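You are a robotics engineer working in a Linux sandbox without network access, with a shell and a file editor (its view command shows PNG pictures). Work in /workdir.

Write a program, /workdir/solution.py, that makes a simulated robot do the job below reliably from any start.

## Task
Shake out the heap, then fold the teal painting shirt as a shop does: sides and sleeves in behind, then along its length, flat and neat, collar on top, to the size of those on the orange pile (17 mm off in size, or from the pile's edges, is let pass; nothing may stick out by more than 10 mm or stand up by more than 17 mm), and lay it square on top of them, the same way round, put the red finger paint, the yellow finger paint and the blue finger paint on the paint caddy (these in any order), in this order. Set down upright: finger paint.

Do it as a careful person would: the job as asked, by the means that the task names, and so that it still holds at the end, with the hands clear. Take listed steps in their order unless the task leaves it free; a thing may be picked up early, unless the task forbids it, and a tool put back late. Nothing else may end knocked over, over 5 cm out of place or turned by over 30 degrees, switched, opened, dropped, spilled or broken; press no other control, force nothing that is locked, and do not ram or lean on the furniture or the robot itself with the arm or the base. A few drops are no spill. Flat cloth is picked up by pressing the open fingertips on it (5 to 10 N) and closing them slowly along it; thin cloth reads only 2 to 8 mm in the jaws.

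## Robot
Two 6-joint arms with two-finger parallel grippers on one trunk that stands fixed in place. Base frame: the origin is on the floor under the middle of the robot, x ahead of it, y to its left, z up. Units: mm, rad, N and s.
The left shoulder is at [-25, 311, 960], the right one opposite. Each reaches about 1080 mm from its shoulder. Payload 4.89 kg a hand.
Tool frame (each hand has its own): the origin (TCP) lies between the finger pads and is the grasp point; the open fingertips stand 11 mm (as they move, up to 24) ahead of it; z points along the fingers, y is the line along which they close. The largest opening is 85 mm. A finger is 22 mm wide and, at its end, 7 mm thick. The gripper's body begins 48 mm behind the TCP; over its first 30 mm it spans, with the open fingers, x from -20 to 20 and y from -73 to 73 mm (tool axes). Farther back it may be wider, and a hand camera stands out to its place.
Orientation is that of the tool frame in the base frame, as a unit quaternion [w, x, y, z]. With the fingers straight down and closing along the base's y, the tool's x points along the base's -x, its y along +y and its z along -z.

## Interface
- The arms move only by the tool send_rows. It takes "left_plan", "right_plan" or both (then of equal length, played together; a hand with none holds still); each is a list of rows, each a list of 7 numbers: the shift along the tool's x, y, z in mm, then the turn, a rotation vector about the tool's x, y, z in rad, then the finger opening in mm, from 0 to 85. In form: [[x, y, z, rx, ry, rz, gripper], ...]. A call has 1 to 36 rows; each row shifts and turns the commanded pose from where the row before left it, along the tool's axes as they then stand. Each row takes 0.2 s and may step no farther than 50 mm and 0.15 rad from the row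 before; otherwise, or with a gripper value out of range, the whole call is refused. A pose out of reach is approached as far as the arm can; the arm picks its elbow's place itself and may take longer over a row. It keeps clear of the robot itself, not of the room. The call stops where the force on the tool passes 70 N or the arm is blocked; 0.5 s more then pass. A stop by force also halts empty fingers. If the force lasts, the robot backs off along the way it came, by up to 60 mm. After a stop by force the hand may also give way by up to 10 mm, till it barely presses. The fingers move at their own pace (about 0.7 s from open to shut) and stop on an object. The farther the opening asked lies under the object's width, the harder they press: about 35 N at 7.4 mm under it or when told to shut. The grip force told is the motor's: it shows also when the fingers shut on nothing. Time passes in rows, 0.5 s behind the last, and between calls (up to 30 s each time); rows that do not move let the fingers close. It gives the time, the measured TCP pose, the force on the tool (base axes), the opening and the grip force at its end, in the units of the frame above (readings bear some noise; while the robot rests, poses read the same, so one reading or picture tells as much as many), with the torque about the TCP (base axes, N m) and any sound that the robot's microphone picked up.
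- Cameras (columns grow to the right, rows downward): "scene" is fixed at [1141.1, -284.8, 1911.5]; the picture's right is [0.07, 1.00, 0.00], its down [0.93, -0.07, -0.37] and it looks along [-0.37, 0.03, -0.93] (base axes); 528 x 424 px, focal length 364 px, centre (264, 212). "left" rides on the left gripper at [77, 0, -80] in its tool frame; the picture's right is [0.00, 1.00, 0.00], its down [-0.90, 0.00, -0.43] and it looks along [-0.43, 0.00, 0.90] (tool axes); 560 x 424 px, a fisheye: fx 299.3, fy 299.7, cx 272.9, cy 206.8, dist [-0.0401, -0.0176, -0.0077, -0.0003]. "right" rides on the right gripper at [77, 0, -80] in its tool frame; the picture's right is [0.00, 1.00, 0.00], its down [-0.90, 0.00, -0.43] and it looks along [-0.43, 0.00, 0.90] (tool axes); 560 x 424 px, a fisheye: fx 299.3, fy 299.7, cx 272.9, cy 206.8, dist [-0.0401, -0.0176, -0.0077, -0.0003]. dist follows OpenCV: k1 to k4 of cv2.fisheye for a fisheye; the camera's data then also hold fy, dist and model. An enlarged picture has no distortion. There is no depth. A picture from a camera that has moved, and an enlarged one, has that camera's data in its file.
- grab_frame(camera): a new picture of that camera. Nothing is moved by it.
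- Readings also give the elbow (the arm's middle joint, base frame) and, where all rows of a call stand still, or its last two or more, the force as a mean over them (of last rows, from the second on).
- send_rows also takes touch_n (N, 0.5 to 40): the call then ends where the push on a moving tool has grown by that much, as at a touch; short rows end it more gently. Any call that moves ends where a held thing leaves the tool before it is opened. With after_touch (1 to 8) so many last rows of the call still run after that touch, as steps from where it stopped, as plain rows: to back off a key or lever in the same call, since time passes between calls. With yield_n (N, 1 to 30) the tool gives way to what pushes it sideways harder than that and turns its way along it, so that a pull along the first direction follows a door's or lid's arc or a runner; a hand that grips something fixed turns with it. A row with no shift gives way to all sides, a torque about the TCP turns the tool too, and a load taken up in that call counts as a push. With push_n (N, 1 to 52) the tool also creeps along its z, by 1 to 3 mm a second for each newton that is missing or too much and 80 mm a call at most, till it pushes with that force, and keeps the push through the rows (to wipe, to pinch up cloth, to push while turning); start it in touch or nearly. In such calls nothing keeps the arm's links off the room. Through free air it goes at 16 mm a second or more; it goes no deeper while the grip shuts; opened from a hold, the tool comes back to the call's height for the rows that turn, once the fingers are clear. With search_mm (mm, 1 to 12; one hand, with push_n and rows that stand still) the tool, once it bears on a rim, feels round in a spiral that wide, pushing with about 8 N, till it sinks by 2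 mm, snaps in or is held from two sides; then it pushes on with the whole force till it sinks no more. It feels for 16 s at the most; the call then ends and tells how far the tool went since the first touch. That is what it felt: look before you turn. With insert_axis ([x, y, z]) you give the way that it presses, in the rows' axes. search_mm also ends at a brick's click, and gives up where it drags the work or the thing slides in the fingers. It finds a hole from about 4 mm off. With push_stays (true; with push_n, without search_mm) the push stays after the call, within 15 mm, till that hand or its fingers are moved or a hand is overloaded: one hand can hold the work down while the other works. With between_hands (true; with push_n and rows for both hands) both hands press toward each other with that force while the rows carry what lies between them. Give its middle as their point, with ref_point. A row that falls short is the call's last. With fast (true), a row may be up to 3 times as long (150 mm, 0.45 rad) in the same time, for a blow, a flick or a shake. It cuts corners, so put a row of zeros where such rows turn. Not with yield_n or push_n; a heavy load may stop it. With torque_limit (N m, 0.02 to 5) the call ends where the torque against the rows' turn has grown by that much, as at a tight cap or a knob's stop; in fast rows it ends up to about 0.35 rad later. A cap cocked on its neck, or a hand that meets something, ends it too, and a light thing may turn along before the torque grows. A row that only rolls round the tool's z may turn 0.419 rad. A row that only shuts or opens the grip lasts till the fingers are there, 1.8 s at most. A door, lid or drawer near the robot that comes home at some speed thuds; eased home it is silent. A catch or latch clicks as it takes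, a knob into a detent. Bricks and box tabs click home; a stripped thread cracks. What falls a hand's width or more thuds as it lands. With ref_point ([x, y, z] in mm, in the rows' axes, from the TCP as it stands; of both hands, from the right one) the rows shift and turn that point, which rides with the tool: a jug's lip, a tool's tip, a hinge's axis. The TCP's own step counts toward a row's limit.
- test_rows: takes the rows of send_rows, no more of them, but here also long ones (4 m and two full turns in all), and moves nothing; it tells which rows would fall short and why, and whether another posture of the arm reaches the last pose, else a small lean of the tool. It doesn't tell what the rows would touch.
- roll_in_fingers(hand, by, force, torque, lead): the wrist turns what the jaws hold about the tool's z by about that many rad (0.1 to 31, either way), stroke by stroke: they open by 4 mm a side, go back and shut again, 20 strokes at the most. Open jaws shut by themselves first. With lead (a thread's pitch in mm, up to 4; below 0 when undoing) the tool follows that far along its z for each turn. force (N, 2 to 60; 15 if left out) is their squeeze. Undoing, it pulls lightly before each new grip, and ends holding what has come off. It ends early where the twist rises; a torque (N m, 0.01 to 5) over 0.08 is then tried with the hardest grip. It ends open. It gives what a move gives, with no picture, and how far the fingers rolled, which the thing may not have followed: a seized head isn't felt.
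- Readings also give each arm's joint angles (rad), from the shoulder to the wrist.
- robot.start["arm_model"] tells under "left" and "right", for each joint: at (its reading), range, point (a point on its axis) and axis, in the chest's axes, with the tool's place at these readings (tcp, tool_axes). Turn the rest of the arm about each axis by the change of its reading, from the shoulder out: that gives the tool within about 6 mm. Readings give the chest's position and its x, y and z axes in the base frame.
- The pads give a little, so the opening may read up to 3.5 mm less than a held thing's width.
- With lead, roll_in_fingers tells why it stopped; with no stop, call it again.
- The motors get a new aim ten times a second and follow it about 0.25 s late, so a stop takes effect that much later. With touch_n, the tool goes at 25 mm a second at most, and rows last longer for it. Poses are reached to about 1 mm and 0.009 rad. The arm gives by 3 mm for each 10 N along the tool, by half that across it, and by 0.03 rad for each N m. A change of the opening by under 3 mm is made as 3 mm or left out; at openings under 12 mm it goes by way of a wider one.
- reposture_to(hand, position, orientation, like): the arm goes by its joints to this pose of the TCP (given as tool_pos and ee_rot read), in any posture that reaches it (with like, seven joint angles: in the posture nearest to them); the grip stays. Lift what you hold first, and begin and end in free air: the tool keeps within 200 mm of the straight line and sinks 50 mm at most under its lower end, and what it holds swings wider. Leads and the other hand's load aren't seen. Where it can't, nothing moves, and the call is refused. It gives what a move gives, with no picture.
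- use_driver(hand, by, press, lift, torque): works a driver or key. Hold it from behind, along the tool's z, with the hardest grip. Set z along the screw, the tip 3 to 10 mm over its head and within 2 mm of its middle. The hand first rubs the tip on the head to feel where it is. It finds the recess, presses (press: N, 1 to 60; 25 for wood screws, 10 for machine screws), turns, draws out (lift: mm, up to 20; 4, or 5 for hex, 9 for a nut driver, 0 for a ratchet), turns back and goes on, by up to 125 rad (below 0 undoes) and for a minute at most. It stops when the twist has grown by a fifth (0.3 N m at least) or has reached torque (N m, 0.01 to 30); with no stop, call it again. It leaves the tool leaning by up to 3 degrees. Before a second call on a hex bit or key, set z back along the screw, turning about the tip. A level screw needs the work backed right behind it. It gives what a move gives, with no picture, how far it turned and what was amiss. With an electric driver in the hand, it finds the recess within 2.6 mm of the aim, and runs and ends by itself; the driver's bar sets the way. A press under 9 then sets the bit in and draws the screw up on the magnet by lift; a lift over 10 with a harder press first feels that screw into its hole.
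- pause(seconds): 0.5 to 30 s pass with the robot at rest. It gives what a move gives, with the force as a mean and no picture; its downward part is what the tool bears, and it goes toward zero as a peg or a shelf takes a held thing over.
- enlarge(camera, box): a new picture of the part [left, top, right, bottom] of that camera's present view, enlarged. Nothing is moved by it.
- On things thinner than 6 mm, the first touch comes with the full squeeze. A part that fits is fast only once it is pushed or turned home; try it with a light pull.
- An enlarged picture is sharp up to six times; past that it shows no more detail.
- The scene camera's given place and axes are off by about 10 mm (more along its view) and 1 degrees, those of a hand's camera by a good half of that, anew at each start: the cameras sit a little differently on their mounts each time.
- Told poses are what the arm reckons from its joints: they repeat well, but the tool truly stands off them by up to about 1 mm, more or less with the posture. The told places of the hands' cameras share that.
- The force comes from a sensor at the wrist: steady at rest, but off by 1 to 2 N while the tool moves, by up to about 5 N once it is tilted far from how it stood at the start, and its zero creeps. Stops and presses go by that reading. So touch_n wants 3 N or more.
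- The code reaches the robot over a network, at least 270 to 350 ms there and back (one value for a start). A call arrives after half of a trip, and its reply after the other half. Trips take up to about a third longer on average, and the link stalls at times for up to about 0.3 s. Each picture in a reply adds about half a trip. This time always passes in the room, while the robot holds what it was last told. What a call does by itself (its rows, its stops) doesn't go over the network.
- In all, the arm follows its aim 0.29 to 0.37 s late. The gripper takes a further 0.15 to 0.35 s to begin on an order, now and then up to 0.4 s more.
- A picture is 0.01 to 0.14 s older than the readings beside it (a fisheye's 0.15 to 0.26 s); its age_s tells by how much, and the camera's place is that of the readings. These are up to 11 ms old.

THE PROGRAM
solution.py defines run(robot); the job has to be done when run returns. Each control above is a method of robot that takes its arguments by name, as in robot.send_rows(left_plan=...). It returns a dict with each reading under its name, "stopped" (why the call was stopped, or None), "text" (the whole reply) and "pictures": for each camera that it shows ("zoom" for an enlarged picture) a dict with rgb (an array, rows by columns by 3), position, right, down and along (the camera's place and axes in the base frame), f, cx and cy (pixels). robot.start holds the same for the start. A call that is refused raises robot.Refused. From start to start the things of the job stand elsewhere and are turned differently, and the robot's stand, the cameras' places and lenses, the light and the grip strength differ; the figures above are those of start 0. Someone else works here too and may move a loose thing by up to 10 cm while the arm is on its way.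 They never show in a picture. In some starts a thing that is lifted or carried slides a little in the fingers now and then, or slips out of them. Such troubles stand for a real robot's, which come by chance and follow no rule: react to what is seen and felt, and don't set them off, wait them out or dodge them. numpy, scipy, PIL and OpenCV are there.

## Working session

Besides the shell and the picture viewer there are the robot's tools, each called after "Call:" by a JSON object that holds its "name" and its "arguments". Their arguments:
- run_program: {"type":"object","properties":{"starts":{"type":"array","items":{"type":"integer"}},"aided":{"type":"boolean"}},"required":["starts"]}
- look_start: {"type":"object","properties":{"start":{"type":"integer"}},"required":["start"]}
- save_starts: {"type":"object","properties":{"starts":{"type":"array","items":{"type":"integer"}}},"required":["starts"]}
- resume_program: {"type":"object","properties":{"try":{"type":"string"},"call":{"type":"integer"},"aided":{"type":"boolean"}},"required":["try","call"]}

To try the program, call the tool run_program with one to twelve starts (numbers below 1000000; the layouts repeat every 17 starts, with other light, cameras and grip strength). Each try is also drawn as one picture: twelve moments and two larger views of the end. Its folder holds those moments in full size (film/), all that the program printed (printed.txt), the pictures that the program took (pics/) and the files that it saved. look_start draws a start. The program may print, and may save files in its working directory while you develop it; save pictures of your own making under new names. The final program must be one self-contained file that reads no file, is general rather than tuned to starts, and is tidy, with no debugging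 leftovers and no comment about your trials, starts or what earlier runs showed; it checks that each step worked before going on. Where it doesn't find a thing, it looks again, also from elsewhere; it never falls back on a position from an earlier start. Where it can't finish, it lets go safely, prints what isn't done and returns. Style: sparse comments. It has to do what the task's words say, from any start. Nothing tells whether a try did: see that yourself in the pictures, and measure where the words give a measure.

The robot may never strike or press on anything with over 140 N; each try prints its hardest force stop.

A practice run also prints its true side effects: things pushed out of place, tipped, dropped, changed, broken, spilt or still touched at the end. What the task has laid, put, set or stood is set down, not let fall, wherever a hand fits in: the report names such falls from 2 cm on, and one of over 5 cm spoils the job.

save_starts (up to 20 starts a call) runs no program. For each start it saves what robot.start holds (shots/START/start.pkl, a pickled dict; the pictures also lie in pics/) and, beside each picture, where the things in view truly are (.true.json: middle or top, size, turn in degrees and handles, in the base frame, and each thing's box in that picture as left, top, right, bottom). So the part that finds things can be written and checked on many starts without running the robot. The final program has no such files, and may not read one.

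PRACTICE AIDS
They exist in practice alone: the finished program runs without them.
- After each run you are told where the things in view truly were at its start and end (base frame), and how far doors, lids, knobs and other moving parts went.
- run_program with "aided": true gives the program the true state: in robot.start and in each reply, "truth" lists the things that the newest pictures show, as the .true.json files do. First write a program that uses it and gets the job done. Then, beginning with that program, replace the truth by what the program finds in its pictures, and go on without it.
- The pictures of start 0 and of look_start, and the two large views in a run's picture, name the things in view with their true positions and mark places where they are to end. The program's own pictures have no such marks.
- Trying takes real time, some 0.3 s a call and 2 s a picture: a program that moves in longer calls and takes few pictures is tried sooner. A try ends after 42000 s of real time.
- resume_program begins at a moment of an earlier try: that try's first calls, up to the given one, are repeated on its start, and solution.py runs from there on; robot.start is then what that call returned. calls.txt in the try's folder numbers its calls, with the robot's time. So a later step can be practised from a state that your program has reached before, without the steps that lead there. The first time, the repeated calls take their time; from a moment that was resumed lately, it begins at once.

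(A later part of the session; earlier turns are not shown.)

```bash
cd /workdir && cat src/a_geom.py src/b_cam.py src/c_rig.py
```

```text
import cv2
import numpy as np
from scipy import ndimage
from scipy.optimize import least_squares
from scipy.signal import find_peaks
from scipy.spatial import cKDTree
from scipy.spatial.transform import Rotation
from scipy.stats import theilslopes

rad = np.radians
UP = np.array([0.0, 0.0, 1.0])
DOWN = np.diag([-1.0, 1.0, -1.0])
HANDS = ("left", "right")
SIDE = {"left": 1, "right": -1}


class Trouble(Exception):
    """A step did not work and cannot be made good."""


# ---------------------------------------------------------------- geometry

def unit(v):
    v = np.asarray(v, float)
    return v / (np.linalg.norm(v) + 1e-12)


def turn(vector):
    return Rotation.from_rotvec(vector).as_matrix()


def turn_of(R):
    return Rotation.from_matrix(R).as_rotvec()


def rz(angle):
    return turn([0, 0, angle])


def heading(angle):
    return np.array([np.cos(angle), np.sin(angle), 0.0])


def azimuth(v):
    return np.arctan2(v[1], v[0])


def wrap(angle):
    return (angle + np.pi) % (2 * np.pi) - np.pi


def at(p, z):
    return np.array([p[0], p[1], z], float)


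def ease(u):
    return u * u * (3 - 2 * u)


def blend(R0, R1, u):
    return R0 @ turn(u * turn_of(R0.T @ R1))


def aim(az, tilt=0.0, roll=0.0):
    """Fingers leaning from straight down toward az; with no roll they close across az."""
    return rz(az) @ turn([0, -tilt, 0]) @ DOWN @ rz(roll)


def frame(along, closing):
    z = unit(along)
    y = unit(closing - z * np.dot(closing, z))
    return np.column_stack([np.cross(y, z), y, z])


def outward(hand, p):
    """Azimuth of the arm's plane when its wrist is over p."""
    w = np.asarray(p[:2], float) - [60, 420 * SIDE[hand]]
    return azimuth(w) + SIDE[hand] * np.arcsin(min(1.0, 134 / np.linalg.norm(w)))


def joints(hand, p, R):
    """Joint angles for a tool pose, and the reach in mm that is then left."""
    M = np.diag([1.0, SIDE[hand], 1.0])
    z, x = M @ R[:, 2], M @ R[:, 0]
    w = M @ np.asarray(p, float) - 242 * z - [60, 420, 960]
    q1 = -azimuth(w) - np.arcsin(min(1.0, 134 / np.hypot(w[0], w[1])))
    d, n = heading(-q1), heading(-q1 - np.pi / 2)
    q5 = np.arccos(np.clip(z @ n, -0.9999, 0.9999))
    u = z - np.cos(q5) * n
    phi = np.arctan2(-u @ d, -u[2])
    axis = np.cos(phi) * d - np.sin(phi) * UP
    w = w - 100 * axis
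    length = np.hypot(w @ d, w[2])
    q3 = np.arccos(np.clip((length ** 2 - 425 ** 2 - 392 ** 2) / (2 * 425 * 392), -1, 1))
    q2 = np.arctan2(w @ d, w[2]) - np.arctan2(392 * np.sin(q3), 425 + 392 * np.cos(q3))
    q4 = (q2 + q3 - phi + 1.3) % (2 * np.pi) - 1.3
    q6 = np.arctan2(x @ np.cross(z, axis), -x @ axis)
    return np.array([q1, q2, 0.0, q3, q4, q5, q6]), 817 - length


def spare(hand, p, R):
    """How comfortably a pose is reached, in mm; below zero it is not."""
    q, left = joints(hand, p, R)
    return min(left, 300 * (3.02 - abs(q[6])), 300 * (np.sin(q[5]) - 0.25), 300 * (2.6 - q[3]))


def bones(hand, p, R):
    """Points along the upper arm, and along the rest of the arm."""
    q, mirror = joints(hand, p, R)[0], np.array([1.0, SIDE[hand], 1.0])
    d, n, shoulder = heading(-q[0]), heading(-q[0] - np.pi / 2), np.array([60.0, 420, 960])
    elbow = shoulder + 425 * (np.sin(q[1]) * d + np.cos(q[1]) * UP)
    wrist = elbow + 392 * (np.sin(q[1] + q[3]) * d + np.cos(q[1] + q[3]) * UP)
    chain = [mirror * v for v in (elbow + 11 * n, wrist + 11 * n, wrist + 134 * n)] + [p - 242 * R[:, 2], p]
    return (mirror * np.linspace(shoulder + 138 * n, elbow + 138 * n, 12),
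            np.concatenate([np.linspace(a, b, 10) for a, b in zip(chain, chain[1:])]))


def elbow_room(left, right):
    """How far the arms stay from stopping each other, in mm."""
    return min(np.linalg.norm(a[:, None] - b[None], axis=-1).min() - (135 if i and j else 175)
               for i, a in enumerate(bones("left", *left)) for j, b in enumerate(bones("right", *right)))


def fingertips(opening):
    """How far the fingertips stand ahead of the TCP."""
    return np.sqrt(57 ** 2 - (opening / 2 - 6.3) ** 2) - 33


def touching(P, R, z, opening=20):
    """The TCP that puts the lowest edge of the fingers on P, at height z."""
    return at(P, z) - R @ [-10.7 * np.clip(8 * R[2, 0], -1, 1), 0, fingertips(opening)]


def viewing(target, R, distance, ray=(-0.14, 0.0, 0.99)):
    """The TCP from which the hand's camera has the target along a ray."""
    return target - distance * (R @ ray) - R @ [77, 0, -80]


# ---------------------------------------------------------------- pictures

class Picture:
    """A picture whose camera pose is read through the mount corrections found so far."""

    def __init__(self, data, camera, mounts):
        self.data, self.camera, self.mounts = data, camera, mounts
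        self.rgb = np.ascontiguousarray(data["rgb"])
        self.fisheye = data.get("model") == "fisheye"
        self.focal = np.array([data["f"], data.get("fy", data["f"])])
        self.centre = np.array([data["cx"], data["cy"]]) - 0.5
        axes = np.column_stack([data["right"], data["down"], data["along"]])
        self.axes = Rotation.from_matrix(axes).as_matrix()

    def pose(self):
        fix = self.mounts[self.camera]
        return np.asarray(self.data["position"]) + self.axes @ fix[:3], self.axes @ turn(fix[3:])

    def _bend(self, t):
        return t * (1 + sum(k * t ** (2 * i + 2) for i, k in enumerate(self.data["dist"])))

    def pixels(self, points):
        origin, axes = self.pose()
        c = (np.asarray(points, float) - origin) @ axes
        if self.fisheye:
            r = np.hypot(c[..., 0], c[..., 1]) + 1e-9
            t = np.arctan2(r, c[..., 2])
            scale = np.where(t < 1.15, self._bend(t), 9.0) / r
        else:
            scale = 1 / np.maximum(c[..., 2], 1e-3)
        return self.centre + self.focal * c[..., :2] * scale[..., None]

    def rays(self, pixels):
        v = (np.asarray(pixels, float) - self.centre) / self.focal
        if self.fisheye:
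            r = np.linalg.norm(v, axis=-1) + 1e-9
            grid = np.linspace(0, 1.3, 400)
            v = v * (np.tan(np.interp(r, self._bend(grid), grid)) / r)[..., None]
        d = np.concatenate([v, np.ones_like(v[..., :1])], -1) @ self.pose()[1].T
        return d / np.linalg.norm(d, axis=-1, keepdims=True)

    def on_plane(self, pixels, z):
        origin, d = self.pose()[0], self.rays(pixels)
        return origin + d * ((z - origin[2]) / d[..., 2])[..., None]

    def sample(self, points, image=None):
        uv = self.pixels(points).astype(np.float32)
        return cv2.remap(self.rgb if image is None else image, uv[..., 0], uv[..., 1], cv2.INTER_LINEAR)


class Map:
    """A level grid: rows run along the base's x, columns along its y."""

    def __init__(self, centre, half, z, step=1.0):
        half = np.broadcast_to(half, 2)
        self.origin, self.z, self.step = np.asarray(centre[:2], float) - half, z, step
        self.shape = tuple(int(2 * h / step) for h in half)
        self.points = self.place(np.moveaxis(np.indices(self.shape), 0, -1))

    def place(self, cells):
        xy = self.origin + np.asarray(cells, float) * self.step
        return np.concatenate([xy, np.full_like(xy[..., :1], self.z)], -1)

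    def cell(self, points):
        return (np.asarray(points, float)[..., :2] - self.origin) / self.step

    def read(self, image, points):
        cells = np.moveaxis(self.cell(points), -1, 0)
        return ndimage.map_coordinates(image.astype(np.float32), cells, order=1, mode="nearest")


def hsv(rgb):
    h, s, v = np.moveaxis(cv2.cvtColor(rgb.astype(np.float32) / 255, cv2.COLOR_RGB2HSV), -1, 0)
    return h, s, v


def is_wood(rgb):
    h, s, v = hsv(rgb)
    return (h > 15) & (h < 58) & (s > 0.08) & (s < 0.66) & (v > 0.25)


def disc(radius):
    return cv2.getStructuringElement(cv2.MORPH_ELLIPSE, (2 * int(radius) + 1,) * 2)


def opened(mask, radius):
    return cv2.morphologyEx(mask.astype(np.uint8), cv2.MORPH_OPEN, disc(radius)) > 0


def closed(mask, radius):
    return cv2.morphologyEx(mask.astype(np.uint8), cv2.MORPH_CLOSE, disc(radius)) > 0


def blobs(mask, least=1):
    """The connected parts of a mask, the largest first."""
    labels, count = ndimage.label(mask)
    sizes = np.bincount(labels.ravel(), minlength=count + 1)[1:]
    return [labels == i + 1 for i in np.argsort(-sizes) if sizes[i] >= least]


# ---------------------------------------------------------------- calibration on the table's grain

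def grain(picture, grid):
    rgb = picture.sample(grid.points)
    origin = picture.pose()[0]
    steep = np.linalg.norm(grid.points - origin, axis=-1) < 1.75 * (origin[2] - grid.z)
    good = cv2.erode((is_wood(rgb) & steep).astype(np.uint8), disc(3))
    tone = np.log(rgb[..., 1:].astype(np.float32).sum(-1) + 20)

    def smooth(sigma):
        weight = good.astype(np.float32)
        return cv2.GaussianBlur(tone * weight, (0, 0), sigma) / (cv2.GaussianBlur(weight, (0, 0), sigma) + 1e-4)

    fine = (smooth(0.8) - smooth(3.0)) * good
    # The grain runs mostly one way; weighting the changes along it pins down both directions.
    return fine + 2.5 * cv2.Sobel(cv2.GaussianBlur(fine, (0, 0), 1.0), -1, 1, 0, ksize=1) * good, good


def match_grain(a, b, grid, reach, half=20):
    """Places in a, where they show in b, and how sharply that is known."""
    (ta, ga), (tb, gb) = a, b
    found, pad = [], half + reach
    both = cv2.blur((ga & gb).astype(np.float32), (2 * half, 2 * half))
    for i in range(pad, grid.shape[0] - pad, half + 4):
        for j in range(pad, grid.shape[1] - pad, half + 4):
            if both[i, j] < 0.85:
                continue
            score = cv2.matchTemplate(tb[i - pad:i + pad, j - pad:j + pad],
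                                      ta[i - half:i + half, j - half:j + half], cv2.TM_CCOEFF_NORMED)
            r, c = np.unravel_index(np.argmax(score), score.shape)
            if score[r, c] < 0.6 or not (0 < r < 2 * reach and 0 < c < 2 * reach):
                continue
            s = score[r - 1:r + 2, c - 1:c + 2].astype(float)
            cross = (s[0, 2] + s[2, 0] - s[0, 0] - s[2, 2]) / 4
            curve = np.array([[2 * s[1, 1] - s[0, 1] - s[2, 1], cross], [cross, 2 * s[1, 1] - s[1, 0] - s[1, 2]]])
            if np.linalg.eigvalsh(curve)[0] < 0.01:
                continue
            shift = np.linalg.solve(curve, [(s[2, 1] - s[0, 1]) / 2, (s[1, 2] - s[1, 0]) / 2])
            found.append((grid.place([i, j]), grid.place([i + r - reach, j + c - reach] + shift),
                          np.linalg.cholesky(curve / 0.15).T))
    return found


def calibrate(pictures, mounts, grid):
    """Corrects the mounts so that all pictures agree on the table top; gives the matches per camera."""
    names = list(mounts)
    prior = np.concatenate([[9, 9, 14, .014, .014, .014] if n == "scene" else [4, 4, 5, .008, .008, .008]
                            for n in names])
    for reach, loose in ((22, 3.0), (8, 1.0), (3, 0.6)):
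        grains = [grain(p, grid) for p in pictures]
        pairs = []
        for i, a in enumerate(pictures):
            for j, b in enumerate(pictures[:i]):
                if a.camera == b.camera == "scene":
                    continue
                found = match_grain(grains[i], grains[j], grid, reach)
                if len(found) >= 3:
                    pa, pb, weight = map(np.array, zip(*found))
                    pairs.append((a, a.pixels(pa), b, b.pixels(pb), weight))

        def residuals(x):
            mounts.update(zip(names, (x * prior).reshape(-1, 6)))
            gaps = [np.einsum("nij,nj->ni", w, (a.on_plane(ua, grid.z) - b.on_plane(ub, grid.z))[:, :2]).ravel()
                    for a, ua, b, ub, w in pairs]
            return np.concatenate(gaps + [0.4 * loose * x])

        start = np.concatenate([mounts[n] for n in names]) / prior
        fit = least_squares(residuals, start, loss="cauchy" if reach < 20 else "soft_l1", f_scale=loose, max_nfev=30)
        residuals(fit.x)
    return {n: sum(len(ua) for a, ua, b, _, _ in pairs if n in (a.camera, b.camera)) for n in names}


# ---------------------------------------------------------------- motion

class Path:
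    """The rows of one hand, as poses in the base frame."""

    def __init__(self, hand, p, R, grip):
        self.hand, self.start, self.p, self.R, self.grip, self.rows = hand, p, p, R, grip, []

    def add(self, p, R, grip=None):
        self.p, self.R = np.asarray(p, float), R
        self.grip = self.grip if grip is None else float(grip)
        self.rows.append((self.p, self.R, self.grip))
        return self

    def to(self, p=None, R=None, grip=None, step=45.0, rows=1, smooth=False):
        p0, R0 = self.p, self.R
        p, R = p0 if p is None else np.asarray(p, float), R0 if R is None else R
        roll = 0.0
        if step:
            # A large roll goes the way that the wrist's range allows.
            roll = joints(self.hand, p0, R0)[0][6] - joints(self.hand, p, R)[0][6]
            roll = SIDE[self.hand] * roll if abs(roll) > 2.5 else 0.0
            R = R @ rz(-roll)
            need = max(np.linalg.norm(p - p0) / step, np.linalg.norm(turn_of(R0.T @ R) + roll * UP) / 0.14)
            rows = max(rows, int(np.ceil(need * (1.5 if smooth else 1.0))))
        for u in np.arange(1, rows + 1) / rows:
            u = ease(u) if smooth else u
            self.add(p0 + (p - p0) * u, blend(R0, R, u) @ rz(roll * u), grip)
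        return self

    def by(self, shift, **options):
        return self.to(self.p + shift, **options)

    def wait(self, rows):
        for _ in range(rows):
            self.add(self.p, self.R)
        return self

    def jaws(self, grip, rows=3, shift=(0, 0, 0.2)):
        """Works the fingers evenly; the small shift keeps the rows at their usual pace."""
        p0, g0 = self.p, self.grip
        for u in np.arange(1, rows + 1) / rows:
            self.add(p0 + u * np.asarray(shift), self.R, g0 + (grip - g0) * u)
        return self


def calmed(path, rows):
    """The path averaged over the rows of one swing, which leaves hanging cloth still."""
    places = np.array([path.start] * (rows - 1) + [row[0] for row in path.rows] + [path.p] * (rows - 1))
    path.wait(rows - 1)
    path.rows = [(places[i:i + rows].mean(0), R, grip) for i, (_, R, grip) in enumerate(path.rows)]
    return path


class Rig:
    """The robot, with the poses that it was last told and the cameras' corrections."""

    def __init__(self, robot):
        self.robot, self.reading = robot, robot.start
        self.mounts = {name: np.zeros(6) for name in ("scene",) + HANDS}
        self.told = {hand: self.measured(hand) for hand in HANDS}
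        self.grip = {hand: min(85.0, self.opening(hand)) for hand in HANDS}

    def measured(self, hand):
        w, x, y, z = self.reading[hand + "_ee_rot"]
        return np.array(self.reading[hand + "_tool_pos"], float), Rotation.from_quat([x, y, z, w]).as_matrix()

    def opening(self, hand):
        return self.reading[hand + "_opening"]

    def force(self, hand):
        return np.array(self.reading[hand + "_force"], float)

    def call(self, name, **arguments):
        reply = getattr(self.robot, name)(**arguments)
        if "left_tool_pos" in reply:
            self.reading = reply
        return reply

    def path(self, hand):
        return Path(hand, *self.told[hand], self.grip[hand])

    def play(self, *paths, **options):
        """Runs the paths together; tells whether they ran to their end."""
        count = max(len(path.rows) for path in paths)
        limit = 3 if options.get("fast") else 1
        wanted, paths = paths, [self.path(path.hand) for path in paths]
        for rows in zip(*(path.wait(count - len(path.rows)).rows for path in wanted)):
            parts = max(max(np.linalg.norm(p - path.p) / 49, np.linalg.norm(turn_of(path.R.T @ R)) / 0.147)
                        for path, (p, R, _) in zip(paths, rows))
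            for path, row in zip(paths, rows):
                path.to(*row, rows=max(1, int(np.ceil(parts / limit))), step=None)
        for first in range(0, len(paths[0].rows), 36):
            plans = {}
            for path in paths:
                p, R = self.told[path.hand]
                plans[path.hand + "_plan"] = plan = []
                for q, S, grip in path.rows[first:first + 36]:
                    plan.append([float(v) for v in (*(R.T @ (q - p)), *turn_of(R.T @ S), grip)])
                    p, R = q, S
            stopped = self.call("send_rows", **plans, **options)["stopped"]
            whole = not stopped
            for path in paths:
                p, R, self.grip[path.hand] = path.rows[first:first + 36][-1]
                now = self.measured(path.hand)
                arrived = np.linalg.norm(now[0] - p) < 12 and np.linalg.norm(turn_of(now[1].T @ R)) < 0.06
                self.told[path.hand] = (p, R) if arrived and not stopped and "push_n" not in options else now
                whole = whole and (arrived or "push_n" in options)
            if not whole:
                return False
        return True

    def swing_to(self, hand, p, R):
        """A move by the joints, for large turns in free air."""
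        x, y, z, w = Rotation.from_matrix(R).as_quat()
        self.call("reposture_to", hand=hand, position=[float(v) for v in p], orientation=[w, x, y, z],
                  like=[float(q) for q in joints(hand, p, R)[0]])
        self.told[hand] = self.measured(hand)

    def picture(self, camera):
        return Picture(self.call("grab_frame", camera=camera)["pictures"][camera], camera, self.mounts)

    def close_up(self, overview, points):
        """An enlarged scene picture that takes in the points."""
        uv = overview.pixels(points)
        size = overview.rgb.shape[1::-1]
        low, high = np.clip(uv.min(0), 0, size), np.clip(uv.max(0), 0, size)
        reply = self.call("enlarge", camera="scene", box=[int(v) for v in (*low, *high)])
        return Picture(reply["pictures"]["zoom"], "scene", self.mounts)
```

```bash
cd /workdir && cat src/e_hands.py src/f_shirt.py
```

```text
# ---------------------------------------------------------------- handling cloth

BODY = np.array([[x, y, -48] for x in (-22, 22) for y in (-60, 60)] + [[0, 0, -20]]
                + [[x, y, -110] for x in (-42, 42) for y in (-42, 42)]
                + [[x, y, z] for x in (60, 98) for y in (-20, 20) for z in (-65, -105)])


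def hold(middle, az, span, rows=0, pitch=0.0, splay=0.0, rise=0.0, yaws=(-90, 90)):
    """Two hands side by side, facing az, reached after some rows; rise lifts the left one."""
    return np.array([*middle, az, span, pitch, splay, rise, *rad(yaws), rows], float)


def lean_to_reach(hand, P, R):
    """The least lean of the tool, to or from its shoulder, that lets the fingertips reach P."""
    axis = np.cross(heading(outward(hand, P)), UP)
    folded = joints(hand, P - 20 * R[:, 2], R)[0][3] > 2.45
    best = -np.inf, R
    for degrees in range(86):
        S = turn(axis * rad(-degrees if folded else degrees)) @ R
        q, left = joints(hand, P - 20 * S[:, 2], S)
        if q[3] < 2.45 if folded else left > 30 - 0.3 * degrees:
            return S
        best = max(best, (left, S), key=lambda item: item[0])
    return best[1]


class Hands:
    """Moves of one or both hands over a table with things on it."""

    def __init__(self, rig):
        self.rig, self.edge, self.blocks = rig, 0.0, {}

    def paths(self):
        return [self.rig.path(hand) for hand in HANDS]

    def go(self, *paths, **options):
        if not self.rig.play(*paths, **options):
            raise Trouble("an arm was stopped")

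    def floor(self, points):
        """The height of what lies under the points."""
        z = np.where(points[:, 0] > self.edge - 10, TABLE, 0.0)
        for centre, az, half, top in self.blocks.values():
            gap = (np.abs((points - at(centre, 0)) @ rz(az))[:, :2] - half).max(1)
            z = np.where(gap < 40, np.maximum(z, top - (top - TABLE) * np.clip((gap - 10) / 30, 0, 1)), z)
        return z

    def headroom(self, p, R):
        points = p + BODY @ R.T
        return (points[:, 2] - self.floor(points)).min() - 4

    def pose(self, key, hand):
        az, span, pitch, splay, rise = key[3:8]
        P = key[:3] + heading(az + np.pi / 2) * SIDE[hand] * span / 2 + UP * rise * (hand == "left")
        P[2] = max(P[2], self.floor(P[None])[0] + 2)
        yaw = key[8 + HANDS.index(hand)]
        R = rz(az) @ turn([0, -pitch, 0]) @ turn([-splay * SIDE[hand], 0, 0]) @ aim(yaw)
        twist = az + yaw - outward(hand, P)
        R = lean_to_reach(hand, P, R @ rz(twist - np.clip(twist, -2.8, 2.8)))
        p = P - 20 * R[:, 2]
        return p + UP * max(0.0, -self.headroom(p, R)), R

    def held(self, az, **options):
        """The present hold, facing about az."""
        A, B = (p + 20 * R[:, 2] for p, R in (self.rig.told[hand] for hand in HANDS))
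        return hold(at((A + B) / 2, B[2]), az + wrap(azimuth(B - A) + np.pi / 2 - az),
                    np.linalg.norm((A - B)[:2]), rise=A[2] - B[2], **options)

    def carry(self, keys, calm=1, settle=8):
        """Paths through holds. Averaging over one swing of the cloth (calm rows) leaves it hanging still."""
        rows = [a + (b - a) * u for a, b in zip(keys, keys[1:]) for u in np.arange(1, b[-1] + 1) / b[-1]]
        rows = np.array([keys[0]] * (calm - 1) + rows + [keys[-1]] * (calm - 1))
        paths = self.paths()
        for path in paths:
            odd = turn_of(path.R @ self.pose(keys[0], path.hand)[1].T)
            for i in range(len(rows) - calm + 1):
                p, R = self.pose(rows[i:i + calm].mean(0), path.hand)
                S = turn(odd * max(0.0, 1 - (i + 1) / settle)) @ R
                path.add(p + 20 * (R[:, 2] - S[:, 2]), S)
        return paths

    def stances(self, hand, P, z, az):
        """Tool orientations for a pinch with the jaws across az, the plainest first."""
        found = []
        for off in range(-50, 51, 5):
            if abs(az + rad(off) - outward(hand, P)) > 2.95:
                continue
            for tilt in range(-50, 66, 5):
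                R = aim(az + rad(off), rad(tilt))
                p = touching(P, R, z)
                if min(spare(hand, p, R), spare(hand, p + 45 * UP, R)) > 4 and self.headroom(p, R) > 0:
                    found.append((abs(off) + 0.5 * abs(tilt), R))
        if not found:
            raise Trouble("the shirt is out of reach")
        return sorted(found, key=lambda item: item[0])

    def pair_stance(self, points, z, yaws):
        """Orientations for a pinch with both hands that keep the arms apart."""
        left, right = (self.stances(hand, P, z, yaw) for hand, P, yaw in zip(HANDS, points, yaws))
        pairs = sorted(((a + b, A, B) for a, A in left[:150] for b, B in right[:10]), key=lambda item: item[0])
        for _, A, B in pairs:
            a, b = touching(points[0], A, z), touching(points[1], B, z)
            if min(elbow_room((a + [0, y, 40], A), (b, B)) for y in (0, 60, 120)) > 8:
                return A, B
        raise Trouble("the hands are in each other's way")

    def hover(self, spots, z, opening):
        paths = {}
        for hand in sorted(spots, reverse=True):
            (P, R), path = spots[hand], self.rig.path(hand)
            over = touching(P, R, z + 40)
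            if "right" in paths and P[1] < spots["right"][0][1] + 100:
                aside = over + [0, 170, 0]
                path.to(aside + UP * max(0.0, 15 - self.headroom(aside, R)), R, opening)
                path.wait(len(paths["right"].rows) - len(path.rows) - 3)
            else:
                path.to(over + 45 * UP, R, opening)
            paths[hand] = path.to(over, R, opening)
        self.go(*paths.values())

    def pinch(self, spots, z, push=6.5):
        """Presses the hovering fingertips on the cloth and shuts them; gives the openings."""
        rig = self.rig
        free = {hand: rig.force(hand)[2] for hand in spots}
        opening = max(rig.grip[hand] for hand in spots)
        self.go(*(rig.path(hand).to(touching(P, R, z + 12), rows=2).to(touching(P, R, z, opening), rows=3).wait(2)
                  for hand, (P, R) in spots.items()))
        missing = {hand: np.clip(push - rig.force(hand)[2] + free[hand], -10, 7) for hand in spots}
        if max(abs(n) for n in missing.values()) > 1.5:
            self.go(*(rig.path(hand).by(-UP * n / 2.3).wait(1) for hand, n in missing.items()))
        if opening > 40:
            # The fingertips advance as they shut, so the hand gives way.
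            back = fingertips(32) - fingertips(opening)
            self.go(*(rig.path(hand).jaws((opening + 32) / 2, 3).jaws(32, 3, -0.6 * back * R[:, 2]).by(-0.4 * back * R[:, 2], rows=2)
                      for hand, (_, R) in spots.items()))
        self.go(*(rig.path(hand).to(grip=0) for hand in spots))
        return [rig.opening(hand) for hand in spots]

    def check_hold(self, hands=HANDS):
        if min(self.rig.opening(hand) for hand in hands) < 0.8:
            raise Trouble("the shirt slipped from the fingers")


# ---------------------------------------------------------------- the shirt

LENGTH, WIDTH = 435.0, 325.0
FOLDED = np.array([229.0, 189.0])
FOLD_LINE = 94.0
HOOK = np.array([630.0, 20.0, 1340.0])


class Shirt:
    """Shakes the shirt out, folds it and lays it on the pile."""

    slack, bite, fold_opening, fold_inset, nip, beta, drop, comb, drag, width = 0, 14, 44, 10, 15, 45, 12, 0, False, 180

    def __init__(self, rig):
        self.rig, self.hands = rig, Hands(rig)
        self.go, self.carry = self.hands.go, self.hands.carry
        self.overview = rig.picture("scene")

    def look(self, centre, half, z=TABLE + 4):
        grid = Map(centre, half, z)
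        return self.rig.close_up(self.overview, grid.points[::grid.shape[0] - 1, ::grid.shape[1] - 1].reshape(-1, 3)), grid

    def look_at_shirt(self):
        picture, grid = self.look([self.edge + 190, self.right - 190], [260, 330])
        mask = shirt_mask(picture, grid)
        if mask is None:
            raise Trouble("the shirt is not where it was laid")
        return mask, grid

    def survey(self):
        rig = self.rig
        orange = find_orange(self.overview)
        if orange is None:
            raise Trouble("the orange pile was not found")
        pile, right = orange.mean(0), orange[:, 1].min()
        edge = find_edge(self.overview, [right - 380, right - 40])
        targets = {"left": np.array([pile[0] - 110, pile[1] + 130, TABLE]), "right": np.array([edge + 200, right - 230, TABLE])}
        pictures = [self.look(targets["right"], 330)[0], self.look(targets["left"] + [60, 30, 0], 260)[0]]
        for off, tilt, roll, distance in ((0, 25, 80, 330), (0, 10, 0, 430), (35, 20, -60, 330)):
            paths = []
            for hand, target in targets.items():
                R = aim(outward(hand, target) - SIDE[hand] * rad(off), rad(tilt), -SIDE[hand] * rad(roll))
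                paths.append(rig.path(hand).to(viewing(target, R, distance + 40 * (hand == "left")), R, 85).wait(2))
            self.go(*paths)
            pictures += [rig.picture(hand) for hand in HANDS]
        calibrate(pictures, rig.mounts, Map([880, right - 60], [340, 620], TABLE, 2.0))
        self.edge = self.hands.edge = find_edge(pictures[0], [right - 380, right - 40])
        self.find_pile(pile)

    def find_pile(self, near):
        picture, grid = self.look(near, 240, PILE_TOP)
        parts = blobs(opened(is_orange(picture.sample(grid.points)), 4), 8000)
        found = parts and find_print(picture, grid, parts[0])
        if not found:
            raise Trouble("the orange pile was not found")
        self.pile, self.facing = found
        self.rim = picture.on_plane(picture.pixels(outline(hull(parts[0]), grid)), PILE_TOP - 12)
        self.right = self.rim[:, 1].min()
        self.hands.blocks["pile"] = (self.pile, self.facing, FOLDED / 2 + 12, PILE_TOP + 8)

    def clear_view(self, paths=None):
        left, right = paths or self.hands.paths()
        left.to([self.edge - 100, self.right + 130, 960], aim(rad(-60)))
        right.to([self.edge - 70, self.right - 480, 960], aim(rad(100)))
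        self.go(left, right)

    def release(self, paths, opening, retreat):
        for path in paths:
            path.jaws(opening, 1).wait(2).by(retreat, rows=2).by([0, 0, 60])
        self.clear_view(paths)

    def pinch_both(self, points, yaws, opening, z=TABLE - 1.5):
        spots = dict(zip(HANDS, zip(points, self.hands.pair_stance(points, z, yaws))))
        self.hands.hover(spots, z, opening)
        return self.hands.pinch(spots, z)

    def hang_by_cuff(self):
        rig = self.rig
        self.overview = rig.picture("scene")
        grid = Map([820, 150], [280, 600], TABLE + 20, 2.0)
        heap = at(grid.place(middle(shirt_mask(self.overview, grid))), TABLE)
        R = aim(rad(20), rad(10))
        self.go(rig.path("left").to(viewing(heap + [20, -50, 0], R, 300), R, 85).wait(2), self.scan_path(55))
        picture, grid = self.look(heap, 220, TABLE + 2)
        mask = footprint([picture, rig.picture("left")], grid)
        rim = outline(mask, grid)
        corner = rim[np.argmax(rim @ heading(rad(-72)))]
        inward = unit(grid.place(middle(mask)) - corner)
        P, az = corner + 19 * inward, azimuth(inward) - np.pi / 2
        spots = {"left": (P, self.hands.stances("left", P, TABLE, az)[0][1])}
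        self.hands.hover(spots, TABLE, 32)
        self.hands.pinch(spots, TABLE - 0.5, 5.5)
        self.hands.check_hold(["left"])
        above = at(P, 1000) - [20, 0, 0]
        path = rig.path("left").to(above, lean_to_reach("left", above, aim(az))).to([660, 180, 1260], aim(az, rad(20)), step=40)
        self.go(calmed(path.to(HOOK, aim(rad(20), rad(30)), step=30), 6).wait(4))

    def scan_path(self, degrees):
        R = aim(rad(degrees), rad(60))
        return self.rig.path("right").to(viewing(HOOK - 480 * UP, R, 290, (-0.43, 0, 0.9)), R, 85).wait(2)

    def find_free_cuff(self):
        """Two ends hang lowest: a corner of the hem, and the free cuff on the side away from the neck."""
        pictures = []
        for degrees in (55, 85, 115, 140):
            self.go(self.scan_path(degrees))
            pictures.append(self.rig.picture("right"))
        p, R = self.rig.told["left"]
        ends = hanging_ends(pictures, p - 480 * UP)
        if ends is None:
            raise Trouble("the shirt does not hang from the hand")
        gap = ends[0] - ends[1]
        return ends if np.cos(azimuth(gap) - azimuth(-R[:, 0]) + rad(100)) + gap[2] / 30 > 0 else ends[::-1]

    def take_free_cuff(self):
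        rig = self.rig
        cuff, hem = self.find_free_cuff()
        R = aim(rad(95) + np.clip(wrap(azimuth(hem - cuff) - rad(95)), -rad(45), rad(45)), rad(65))
        p = cuff + 20 * UP - 10 * R[:, 2]
        self.go(rig.path("right").to(p - 110 * R[:, 2], R, 60).to(p, step=30))
        self.go(rig.path("right").to(grip=0))
        self.hands.check_hold()

    def shake_and_spread(self):
        """Holding both cuffs, draws the shirt over the table's edge: it lies face down, hem near."""
        y = max(self.right - 185, -375)

        def over(x, height, rows):
            return hold([self.edge + x, y, TABLE + height], 0, 410, rows, yaws=(80, 90))

        paths = self.hands.paths()
        for path in paths:
            path.to(*self.hands.pose(over(-70, 380, 0), path.hand), rows=20)
        self.go(*(calmed(path, 3) for path in paths))
        self.hands.check_hold()
        shake = [over(-70, height, 1) for height in (380, 440, 440, 330, 330, 440, 440, 330, 330, 380, 380)]
        self.go(*self.carry(shake), fast=True)
        self.hands.check_hold()
        keys = [shake[-1], over(-70, 380, 2), over(-60, 130, 7), over(290, 170, 11), over(325, 50, 4)]
        self.release(self.carry(keys), 40, [0, 0, 30])

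    def turn_over(self):
        """By the corners of the hem: the shirt then lies face up, collar near, with a pleat across it."""
        mask, grid = self.look_at_shirt()
        rim = outline(mask, grid)
        a, b = (rim[np.argmax(rim @ [-1, 0.8 * side, 0])] for side in (1, -1))
        v = unit(a - b)
        u = np.cross(v, UP)
        self.pinch_both([a + self.nip * (u - v), b + self.nip * (u + v)], azimuth(u) + rad([-90 - self.beta, 90 + self.beta]), 32)
        self.hands.check_hold()
        start = self.hands.held(0, yaws=(-90 - self.beta, 90 + self.beta))
        span, y = start[4] + 6, max(self.right - 180, -330 + 0.7 * (self.edge - 590))

        def over(x, height, rows, twist=0):
            return hold([self.edge + x, y, TABLE + height], 0, span, rows, yaws=(twist - 90, 90 - twist))

        keys = [start, hold(start[:3] + [20, 0, 60], start[3], span, 2, yaws=(-90 - 0.8 * self.beta, 90 + 0.8 * self.beta)),
                over(90, 290, 6), over(40, 470, 5), over(18, 445, 2)]
        self.go(*self.carry(keys, 5))
        self.hands.check_hold()
        keys = [keys[-1], over(42, 418, 2), over(88, 385, 3), over(160, 310, 4), over(235, 235, 3), over(145, 160, 5),
                over(295, 30, 7, self.beta), over(322, self.drop, 2, self.beta)]
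        self.release(self.carry(keys), 26, [self.comb, 0, 20 - 0.8 * self.comb])

    def fold_sides(self):
        """Lifts the shirt by one fold line, so that this side drops behind, and lays it down over the other side."""
        mask, grid = self.look_at_shirt()
        rim, centre = outline(mask, grid), grid.place(middle(mask))
        hem, v = side_of(mask, grid, centre, heading(-np.pi / 2), -110, 110)
        u = np.cross(UP, v)
        side = crossing(mask, grid, hem - 55 * u, v)[1] + 55 * u
        left, right = (rim[np.argmax(rim @ (-u + 0.25 * sign * v))] for sign in (-1, 1))
        across = unit(unit(right - left) + v)
        shoulder = crossing(mask, grid, right + (FOLD_LINE - 55) * across, np.cross(UP, across))[0]
        points = [shoulder + self.bite * u, side - (WIDTH / 2 - FOLD_LINE) * v - 19 * u]
        self.pinch_both(points, [azimuth(u)] * 2, 30)
        self.hands.check_hold()
        span, near = LENGTH - 24 - self.bite - 19 - 6 - self.slack, self.edge + 25
        ahead = self.rim[self.rim[:, 0] < near + 215]
        top = min(self.right + 60, (ahead[:, 1] + 24 * (ahead[:, 0] > near + 165)).min(initial=np.inf) - 10)
        y, yaws = top - 24 - self.bite - 8 - span / 2, (-90, -90)

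        def over(x, height, rows, pitch=0.0):
            return hold([near + x, y, TABLE + height], 0, span, rows, pitch, yaws=yaws)

        start = self.hands.held(np.pi / 2, yaws=yaws)
        keys = [start, hold(start[:3] + [0, 15, 50], start[3] - 0.1, start[4], 2, yaws=yaws),
                hold([near + 110, y + 60, TABLE + 200], 0.6, 320, 7, yaws=yaws), over(-75 if self.drag else 25, 370, 8)]
        self.go(*(path.wait(3) for path in self.carry(keys, 5)))
        self.hands.check_hold()
        keys = [keys[-1], over(-70, 200, 6), over(200, 200, 11), over(235, 175, 2, 0.2)] if self.drag else [
            keys[-1], over(38, 330, 2), over(225, 145, 10, 0.2)]
        keys += [over(205, 95, 3, 0.5), over(160, 58, 3, 0.8), over(75, 36, 5, 0.95)]
        self.go(*(path.wait(1) for path in self.carry(keys)))
        self.hands.check_hold()
        mask, grid = self.look_at_shirt()
        far = side_of(mask, grid, keys[-1][:3], heading(-np.pi / 2), -span / 2 + 15, span / 2 - 15)
        ends = []
        for sign in (1, -1):
            P = at(keys[-1][:3] + [0, sign * span / 2, 0], TABLE + 14)
            width = meet(P, heading(0), *far)[0] - P[0] + 8
            ends.append(P - [np.clip(2 * (self.width - width), 15, P[0] - self.edge - 4), 0, 0])
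        last = hold(np.mean(ends, 0), azimuth(ends[1] - ends[0]) + np.pi / 2, span, 5, 0.95, yaws=yaws)
        self.release(self.carry([keys[-1], last]), 14, [-20, 0, 20])

    def fold_onto_pile(self):
        """Lifts the strip by its middle, so that it hangs doubled, and lays it on the pile, collar first."""
        mask, grid = self.look_at_shirt()
        centre = grid.place(middle(mask))
        sides = [side_of(mask, grid, centre, heading(sign * np.pi / 2), -150, 150) for sign in (1, -1)]
        u = unit(sides[0][1] - sides[1][1])
        v = np.cross(u, UP)
        centre += (((outline(mask, grid) - centre) @ u).max() - 231) * u
        a, b = crossing(mask, grid, centre, v)
        a = a + max(self.fold_inset - 2, self.edge + 6 - a[0]) * v
        self.pinch_both([a, b - self.fold_inset * v], azimuth(u) + rad([-90, 90]), self.fold_opening, TABLE + 1)
        self.hands.check_hold()
        start, u = self.hands.held(np.pi / 2), heading(self.facing)
        span, start[6] = start[4] + 2, 0.3

        def over(x, height, rows, pitch):
            return hold(self.pile + x * u + (8 + height) * UP, self.facing, span, rows, pitch, 0.15)

        ahead = next(x for x in range(118, 0, -4)
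                     if min(spare(hand, *self.hands.pose(over(x, 228, 0, 0.3), hand)) for hand in HANDS) > 2)
        keys = [start, hold(start[:3] + [0, 10, 50], start[3] - 0.05, span, 2, splay=0.3),
                hold(start[:3] + [20, 60, 200], 0.9, span, 6, splay=0.25),
                hold(start[:3] + [40, 160, 300], 0.3, span, 6, splay=0.15), over(ahead - 15, 250, 9, 0.3), over(ahead, 228, 2, 0.3)]
        self.go(*(path.wait(2) for path in self.carry(keys, 4)))
        self.hands.check_hold()
        end = -112 + 0.84 * (self.fold_opening / 2 - 7)
        keys = [keys[-1], over(ahead - 8, 205, 1, 0.3), over(-10, 110, 6, 0.6), over(end + 23, 40, 4, 0.9), over(end, 14, 3, 1.0)]
        self.go(*self.carry(keys))
        self.look(self.pile, 200)
        self.release(self.hands.paths(), 20, -34 * u + 18 * UP)
```

```bash
cd /workdir && cat src/d_find.py dev/dbg.py dev/e11.py dev/mk.sh dev/lg.sh
```

```text
# ---------------------------------------------------------------- finding things

TABLE = 740.0
PILE_TOP = TABLE + 34
PRINT_DOTS = {175: (-82, -28), 335: (-90, 12), 0: (-66, 39), 48: (-38, 30), 125: (-28, 0), 222: (-39, -31)}


def hue_gap(h, hue):
    return np.abs((h - hue + 180) % 360 - 180)


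def middle(mask):
    return np.argwhere(mask).mean(0)


def hull(mask):
    filled = np.zeros(mask.shape, np.uint8)
    cv2.fillConvexPoly(filled, cv2.convexHull(np.argwhere(mask)[:, ::-1].astype(np.int32)), 1)
    return filled > 0


def is_teal(rgb):
    h, s, v = hsv(rgb)
    return (hue_gap(h, 174) < 26) & (s > 0.3) & (v > 0.05)


def is_orange(rgb):
    h, s, v = hsv(rgb)
    return (hue_gap(h, 22) < 16) & (s > 0.62) & (v > 0.15)


def is_pale(rgb):
    _, s, v = hsv(rgb)
    return (s < 0.3) & (v > 0.25)


def shirt_mask(picture, grid):
    """The teal shirt with its print, or None."""
    rgb = picture.sample(grid.points)
    parts = blobs(opened(is_teal(rgb), 2 / grid.step), 3000 / grid.step ** 2)
    if not parts:
        return None
    inner = hull(parts[0]) & ~is_wood(rgb) & ~is_orange(rgb) | hull(parts[0]) & is_pale(rgb)
    return ndimage.binary_fill_holes(blobs(parts[0] | opened(inner & (hsv(rgb)[2] > 0.5), 5 / grid.step))[0])


def find_edge(picture, y):
    """The x of the table's near edge, over the stretch of y given."""
    grid = Map([640, np.mean(y)], [160, np.ptp(y) / 2], TABLE, 1.0)
    rgb = np.median(picture.sample(grid.points).astype(float), axis=1)
    tone = ndimage.gaussian_filter1d(rgb[:, 0] + rgb[:, 1] - rgb[:, 2], 2.5, order=1)
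    return grid.origin[0] + np.argmax(tone[5:-5]) + 5


def find_orange(picture):
    grid = Map([880, 0], [260, 560], PILE_TOP - 8, 3.0)
    rgb = picture.sample(grid.points)
    for part in blobs(opened(is_orange(rgb), 2), 1500):
        if (hull(part) & is_pale(rgb)).sum() > 200:
            return grid.place(np.argwhere(hull(part)))
    return None


def find_print(picture, grid, shirt):
    """The middle and heading of the folded shirt that a mask covers, by its print, or None."""
    rgb = picture.sample(grid.points)
    for part in blobs(opened(is_pale(rgb) & hull(shirt), 2), 3000):
        oval = hull(part)
        white = np.median(rgb[part], axis=0)
        h, s, _ = hsv(np.clip(rgb * (220 / white), 0, 255))
        seen, model = [], []
        for dot in blobs(opened(oval & (s > 0.3), 4), 150):
            tone = np.degrees(np.angle(np.exp(1j * rad(h[dot])).mean()))
            hue = min(PRINT_DOTS, key=lambda k: hue_gap(tone, k))
            if dot.sum() < 800 and hue_gap(tone, hue) < 20:
                seen.append(complex(*grid.place(middle(dot))[:2]))
                model.append(complex(*PRINT_DOTS[hue]))
        if len(seen) >= 4:
            seen, model = np.array(seen), np.array(model)
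            angle = np.angle(np.sum((seen - seen.mean()) * np.conj(model - model.mean())))
            shifts = seen - model * np.exp(1j * angle)
            if np.abs(shifts - shifts.mean()).max() < 9:
                return np.array([shifts.mean().real, shifts.mean().imag, grid.z]), angle
    return None


def outline(mask, grid):
    line = max(cv2.findContours(mask.astype(np.uint8), cv2.RETR_EXTERNAL, cv2.CHAIN_APPROX_NONE)[0], key=len)
    return grid.place(line[:, 0, ::-1])


def footprint(pictures, grid):
    """Where all pictures show the shirt; what is raised off the table drops out."""
    mask, seen = np.ones(grid.shape, bool), np.zeros(grid.shape, bool)
    for picture in pictures:
        rgb = picture.sample(grid.points)
        teal = closed(is_teal(rgb), 3)
        mask &= teal | (rgb.max(-1) < 25)
        seen |= teal
    parts = blobs(opened(mask & seen, 2), 3000)
    return ndimage.binary_fill_holes(parts[0]) if parts else None


def low_ends(picture, centre):
    """Rays to the low ends of the shirt that hangs about centre, and the shirt's mask."""
    origin = picture.pose()[0]
    across = np.cross(unit(at(centre - origin, 0)), UP)
    sheet = centre + np.arange(-130, 170)[:, None, None] * UP + np.arange(-170, 171)[:, None] * across
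    r, g, b = np.moveaxis(cv2.GaussianBlur(picture.sample(sheet).astype(np.float32), (0, 0), 1.5), -1, 0)
    parts = blobs(opened((g - r > 0.28 * g) & (np.abs(b - 0.92 * g) < 0.25 * g + 3) | (r + g + b < 20), 4), 2500)
    parts = [part for part in parts if part[-1].any()]
    if not parts:
        return [], None
    low = ndimage.gaussian_filter1d(np.where(parts[0].any(0), parts[0].argmax(0), len(sheet)).astype(float), 1.5)
    ends = find_peaks(-low, prominence=7, distance=18)[0]
    rays = []
    for end in ends[low[ends] < low.min() + 65]:
        near = np.arange(max(0, end - 14), min(len(low), end + 15))
        rays.append(unit(sheet[int(low[end]), int(near[low[near] < low[end] + 5].mean())] - origin))
    return rays, picture.pixels(sheet[parts[0]][::5])


def hanging_ends(pictures, centre):
    """The two places that best explain the low ends in all pictures, or None."""
    views = [(picture, *low_ends(picture, centre)) for picture in pictures]
    rays = [(picture.pose()[0], ray) for picture, found, _ in views for ray in found]
    origins, rays = (np.reshape([item[i] for item in rays], (-1, 3)) for i in (0, 1))
    points = (origins[:, None] + np.arange(170, 430, 4)[:, None] * rays[:, None]).reshape(-1, 3)
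    if not len(points):
        return None
    miss = np.minimum(np.linalg.norm(np.cross(points[:, None] - origins, rays), axis=-1), 25) ** 2
    outside = sum(np.minimum(cKDTree(mask).query(picture.pixels(points))[0], 25) ** 2
                  for picture, _, mask in views if mask is not None)
    cost = np.minimum(miss[:, None], miss[None]).sum(-1) + outside + outside[:, None]
    gap = points[:, None] - points
    cost += 0.01 * (np.linalg.norm(gap[..., :2], axis=-1) - 75) ** 2 + 1e4 * (np.linalg.norm(gap, axis=-1) < 35)
    return points[list(np.unravel_index(np.argmin(cost), cost.shape))]


def side_of(mask, grid, p, u, first, last):
    """The mask's edge to the left of the line through p along u, between two distances: a point and a direction."""
    v, along = np.cross(UP, u), np.arange(first, last, 4.0)
    inside = grid.read(mask, p + along[:, None, None] * u + np.arange(-260.0, 260)[:, None] * v) > 0.5
    along, aside = along[inside.any(1)], 259.5 - inside[inside.any(1), ::-1].argmax(1)
    if len(along) < 5:
        raise Trouble("the shirt does not lie as it should")
    slope = theilslopes(aside, along)[0]
    return p + np.median(aside - slope * along) * v, unit(u + slope * v)


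def meet(p, u, q, v):
    return p + u * np.cross(q - p, v)[2] / np.cross(u, v)[2]


def crossing(mask, grid, p, u):
    """Where the line through p along u enters and leaves the mask, or None."""
    line = p + np.arange(-450.0, 450)[:, None] * u
    inside = np.flatnonzero(grid.read(mask, line) > 0.5)
    return (line[inside[0]], line[inside[-1]]) if len(inside) else None


import time, pickle
def log(*a):
    with open('log.txt', 'a') as f: print(*a, file=f)
def I(v): return [int(round(x)) for x in v]
def shirt_of(reply):
    for t in reply.get('truth', []):
        if 'teal' in t['name']: return t
PICS = []; TAG = ['']
_call = Rig.call
def _logged(s, name, **k):
    t = time.time(); o = _call(s, name, **k); l = s.reading; s.n = getattr(s, 'n', 0) + 1
    T = shirt_of(o); extra = ''
    if T:
        if T['own_corners'] != getattr(s, 'truth', {}).get('own_corners'): extra = ' T' + ''.join(str(I(c)) for c in T['own_corners'] + [T['neck']]).replace(' ', '') + f" {T['lies_open']} {T['top_z']:.0f}"
        s.truth = T
    for cam, d in (o.get('pictures') or {}).items():
        PICS.append(dict(tag=TAG[0], n=s.n, cam='scene' if cam == 'zoom' else cam, zoom=cam == 'zoom', data=d, truth=o.get('truth'), mounts=s.mounts, told=dict(s.told), edge=getattr(s, 'edge', None)))
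    if name not in ('grab_frame', 'enlarge') or extra:
        log(f"{s.n} {name[:4]} r{time.time()-t:.0f} t={o.get('time')} {(o.get('stopped') or '')[:70]}" + ''.join(
        f"|{h[0]}{I(l[h+'_tool_pos'])}F{I(l[h+'_force'])}o{l[h+'_opening']}".replace(' ', '') for h in HANDS if h + '_plan' in k or k.get('hand') == h) + extra)
    return o
Rig.call = _logged
_play = Rig.play
def _checked(rig, *paths, **k):
    n = max(len(p.rows) for p in paths); P = {h: [rig.told[h]] * n for h in HANDS}
    for p in paths:
        P[p.hand] = [r[:2] for r in p.wait(n - len(p.rows)).rows]
        m, i = min((spare(p.hand, r[0], r[1]), i) for i, r in enumerate(p.rows)); q, left = joints(p.hand, *p.rows[i][:2])
        if m < 1: log('   SPARE', TAG[0], p.hand, i, '/', len(p.rows), round(m), I(p.rows[i][0]), q.round(2), round(left))
    g, i = min((elbow_room(a, b), i) for i, (a, b) in enumerate(zip(P['left'], P['right'])))
    if g < 0: log('   SPARE gap', TAG[0], round(g), i, '/', n, I(P['left'][i][0]), I(P['right'][i][0]))
    ok = _play(rig, *paths, **k)
    if not ok: log('   SHORT', TAG[0], [I(p.p) for p in paths])
    return ok
Rig.play = _checked
def traced(cls, *names):
    for name in names:
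        def f(self, *a, _f=getattr(cls, name), _n=name, **k):
            old = TAG[0]; TAG[0] = _n; log('==', _n)
            try: r = _f(self, *a, **k)
            finally: TAG[0] = old
            if r is not None: log('  ->', _n, *([np.round(x, 1).tolist() if isinstance(x, (np.ndarray, float)) else x for x in r] if isinstance(r, (tuple, list)) else [r]))
            return r
        setattr(cls, name, f)
_hover = Hands.hover
def _hov(self, spots, z, opening):
    log('  spots', *[(h, I(P), 'az', round(np.degrees(azimuth(R[:, 1])) - 90), 'tilt', round(np.degrees(np.arccos(-R[2, 2] * .99999)))) for h, (P, R) in spots.items()]); return _hover(self, spots, z, opening)
Hands.hover = _hov
def dump(): pickle.dump(PICS, open('pics.pkl', 'wb'))
HEAPS = {0: [737, 237], 1: [866, 495], 2: [747, 443], 3: [861, 192], 4: [735, 435], 5: [789, 138], 6: [748, 143], 7: [791, 491], 8: [802, 238], 9: [815, 247], 10: [850, 389], 11: [817, 239], 12: [799, 245], 13: [854, 490], 14: [787, 341], 15: [824, 398], 16: [788, 496]}
def layout_of(robot):
    T = shirt_of(robot.start)
    return min(HEAPS, key=lambda k: np.hypot(*np.subtract(HEAPS[k], T['centre'][:2]))) if T else globals().get('LAYOUT', 0)
STEPS = 'survey hang_by_cuff take_free_cuff shake_and_spread turn_over fold_sides fold_onto_pile'.split()
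traced(Shirt, *STEPS, 'find_free_cuff')
_hold = Hands.check_hold
def _ch(self, hands=HANDS):
    if TAG[0] in STEPS[3:] and self.rig.told['left'][0][2] > 950: self.rig.picture('scene')
    _hold(self, hands)
Hands.check_hold = _ch
def run(robot):
    rig = Rig(robot); s = Shirt(rig)
    try:
        s.survey(); log('edge', s.edge, 'right', round(s.right), 'pile', I(s.pile), round(np.degrees(s.facing), 1))
        k = [0, 1, 2, 3, 4, 5, 6, 7, 8, 10, 11, 14, 9, 12, 13, 15, 16].index(layout_of(robot))
        s.beta, s.nip, s.drop, s.comb = [(45, 14, 12, 0), (45, 18, 25, 0), (65, 17, 15, 0), (0, 14, 8, 25)][k % 4]
        s.drag = bool(k // 4 % 2 if k < 8 else k % 2); s.fold_opening, s.fold_inset = [(44, 8), (56, 8), (56, 12)][k % 3]
        log('variant', k, 'beta', s.beta, s.nip, s.drop, s.comb, 'drag', s.drag, 'fold', s.fold_opening, s.fold_inset)
        for name in STEPS[1:]: getattr(s, name)()
        TAG[0] = 'end'; s.look(s.pile, 200)
        h = 'left'; R = aim(outward(h, s.pile), rad(35), -rad(80)); s.go(rig.path(h).to(viewing(s.pile, R, 270), R, 85).wait(2)); rig.picture(h)
    except Trouble as e: log('TROUBLE', e); TAG[0] = 'trouble'; rig.picture('scene')
    finally: dump()
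#!/bin/bash
cd /workdir; cat src/[a-y]_*.py dev/dbg.py "$@" > solution.py; python3 -c "compile(open('solution.py').read(),'s','exec')"
#!/bin/bash
# lg.sh run start from-pattern [width]
sed -n "/$3/,\$p" /workdir/runs/$(printf %03d $1)_start$2/log.txt | grep -v ' grab ' | sed 's/ r[0-9]* t=[0-9.]*//; s/ send / /' | cut -c1-${4:-190}
```

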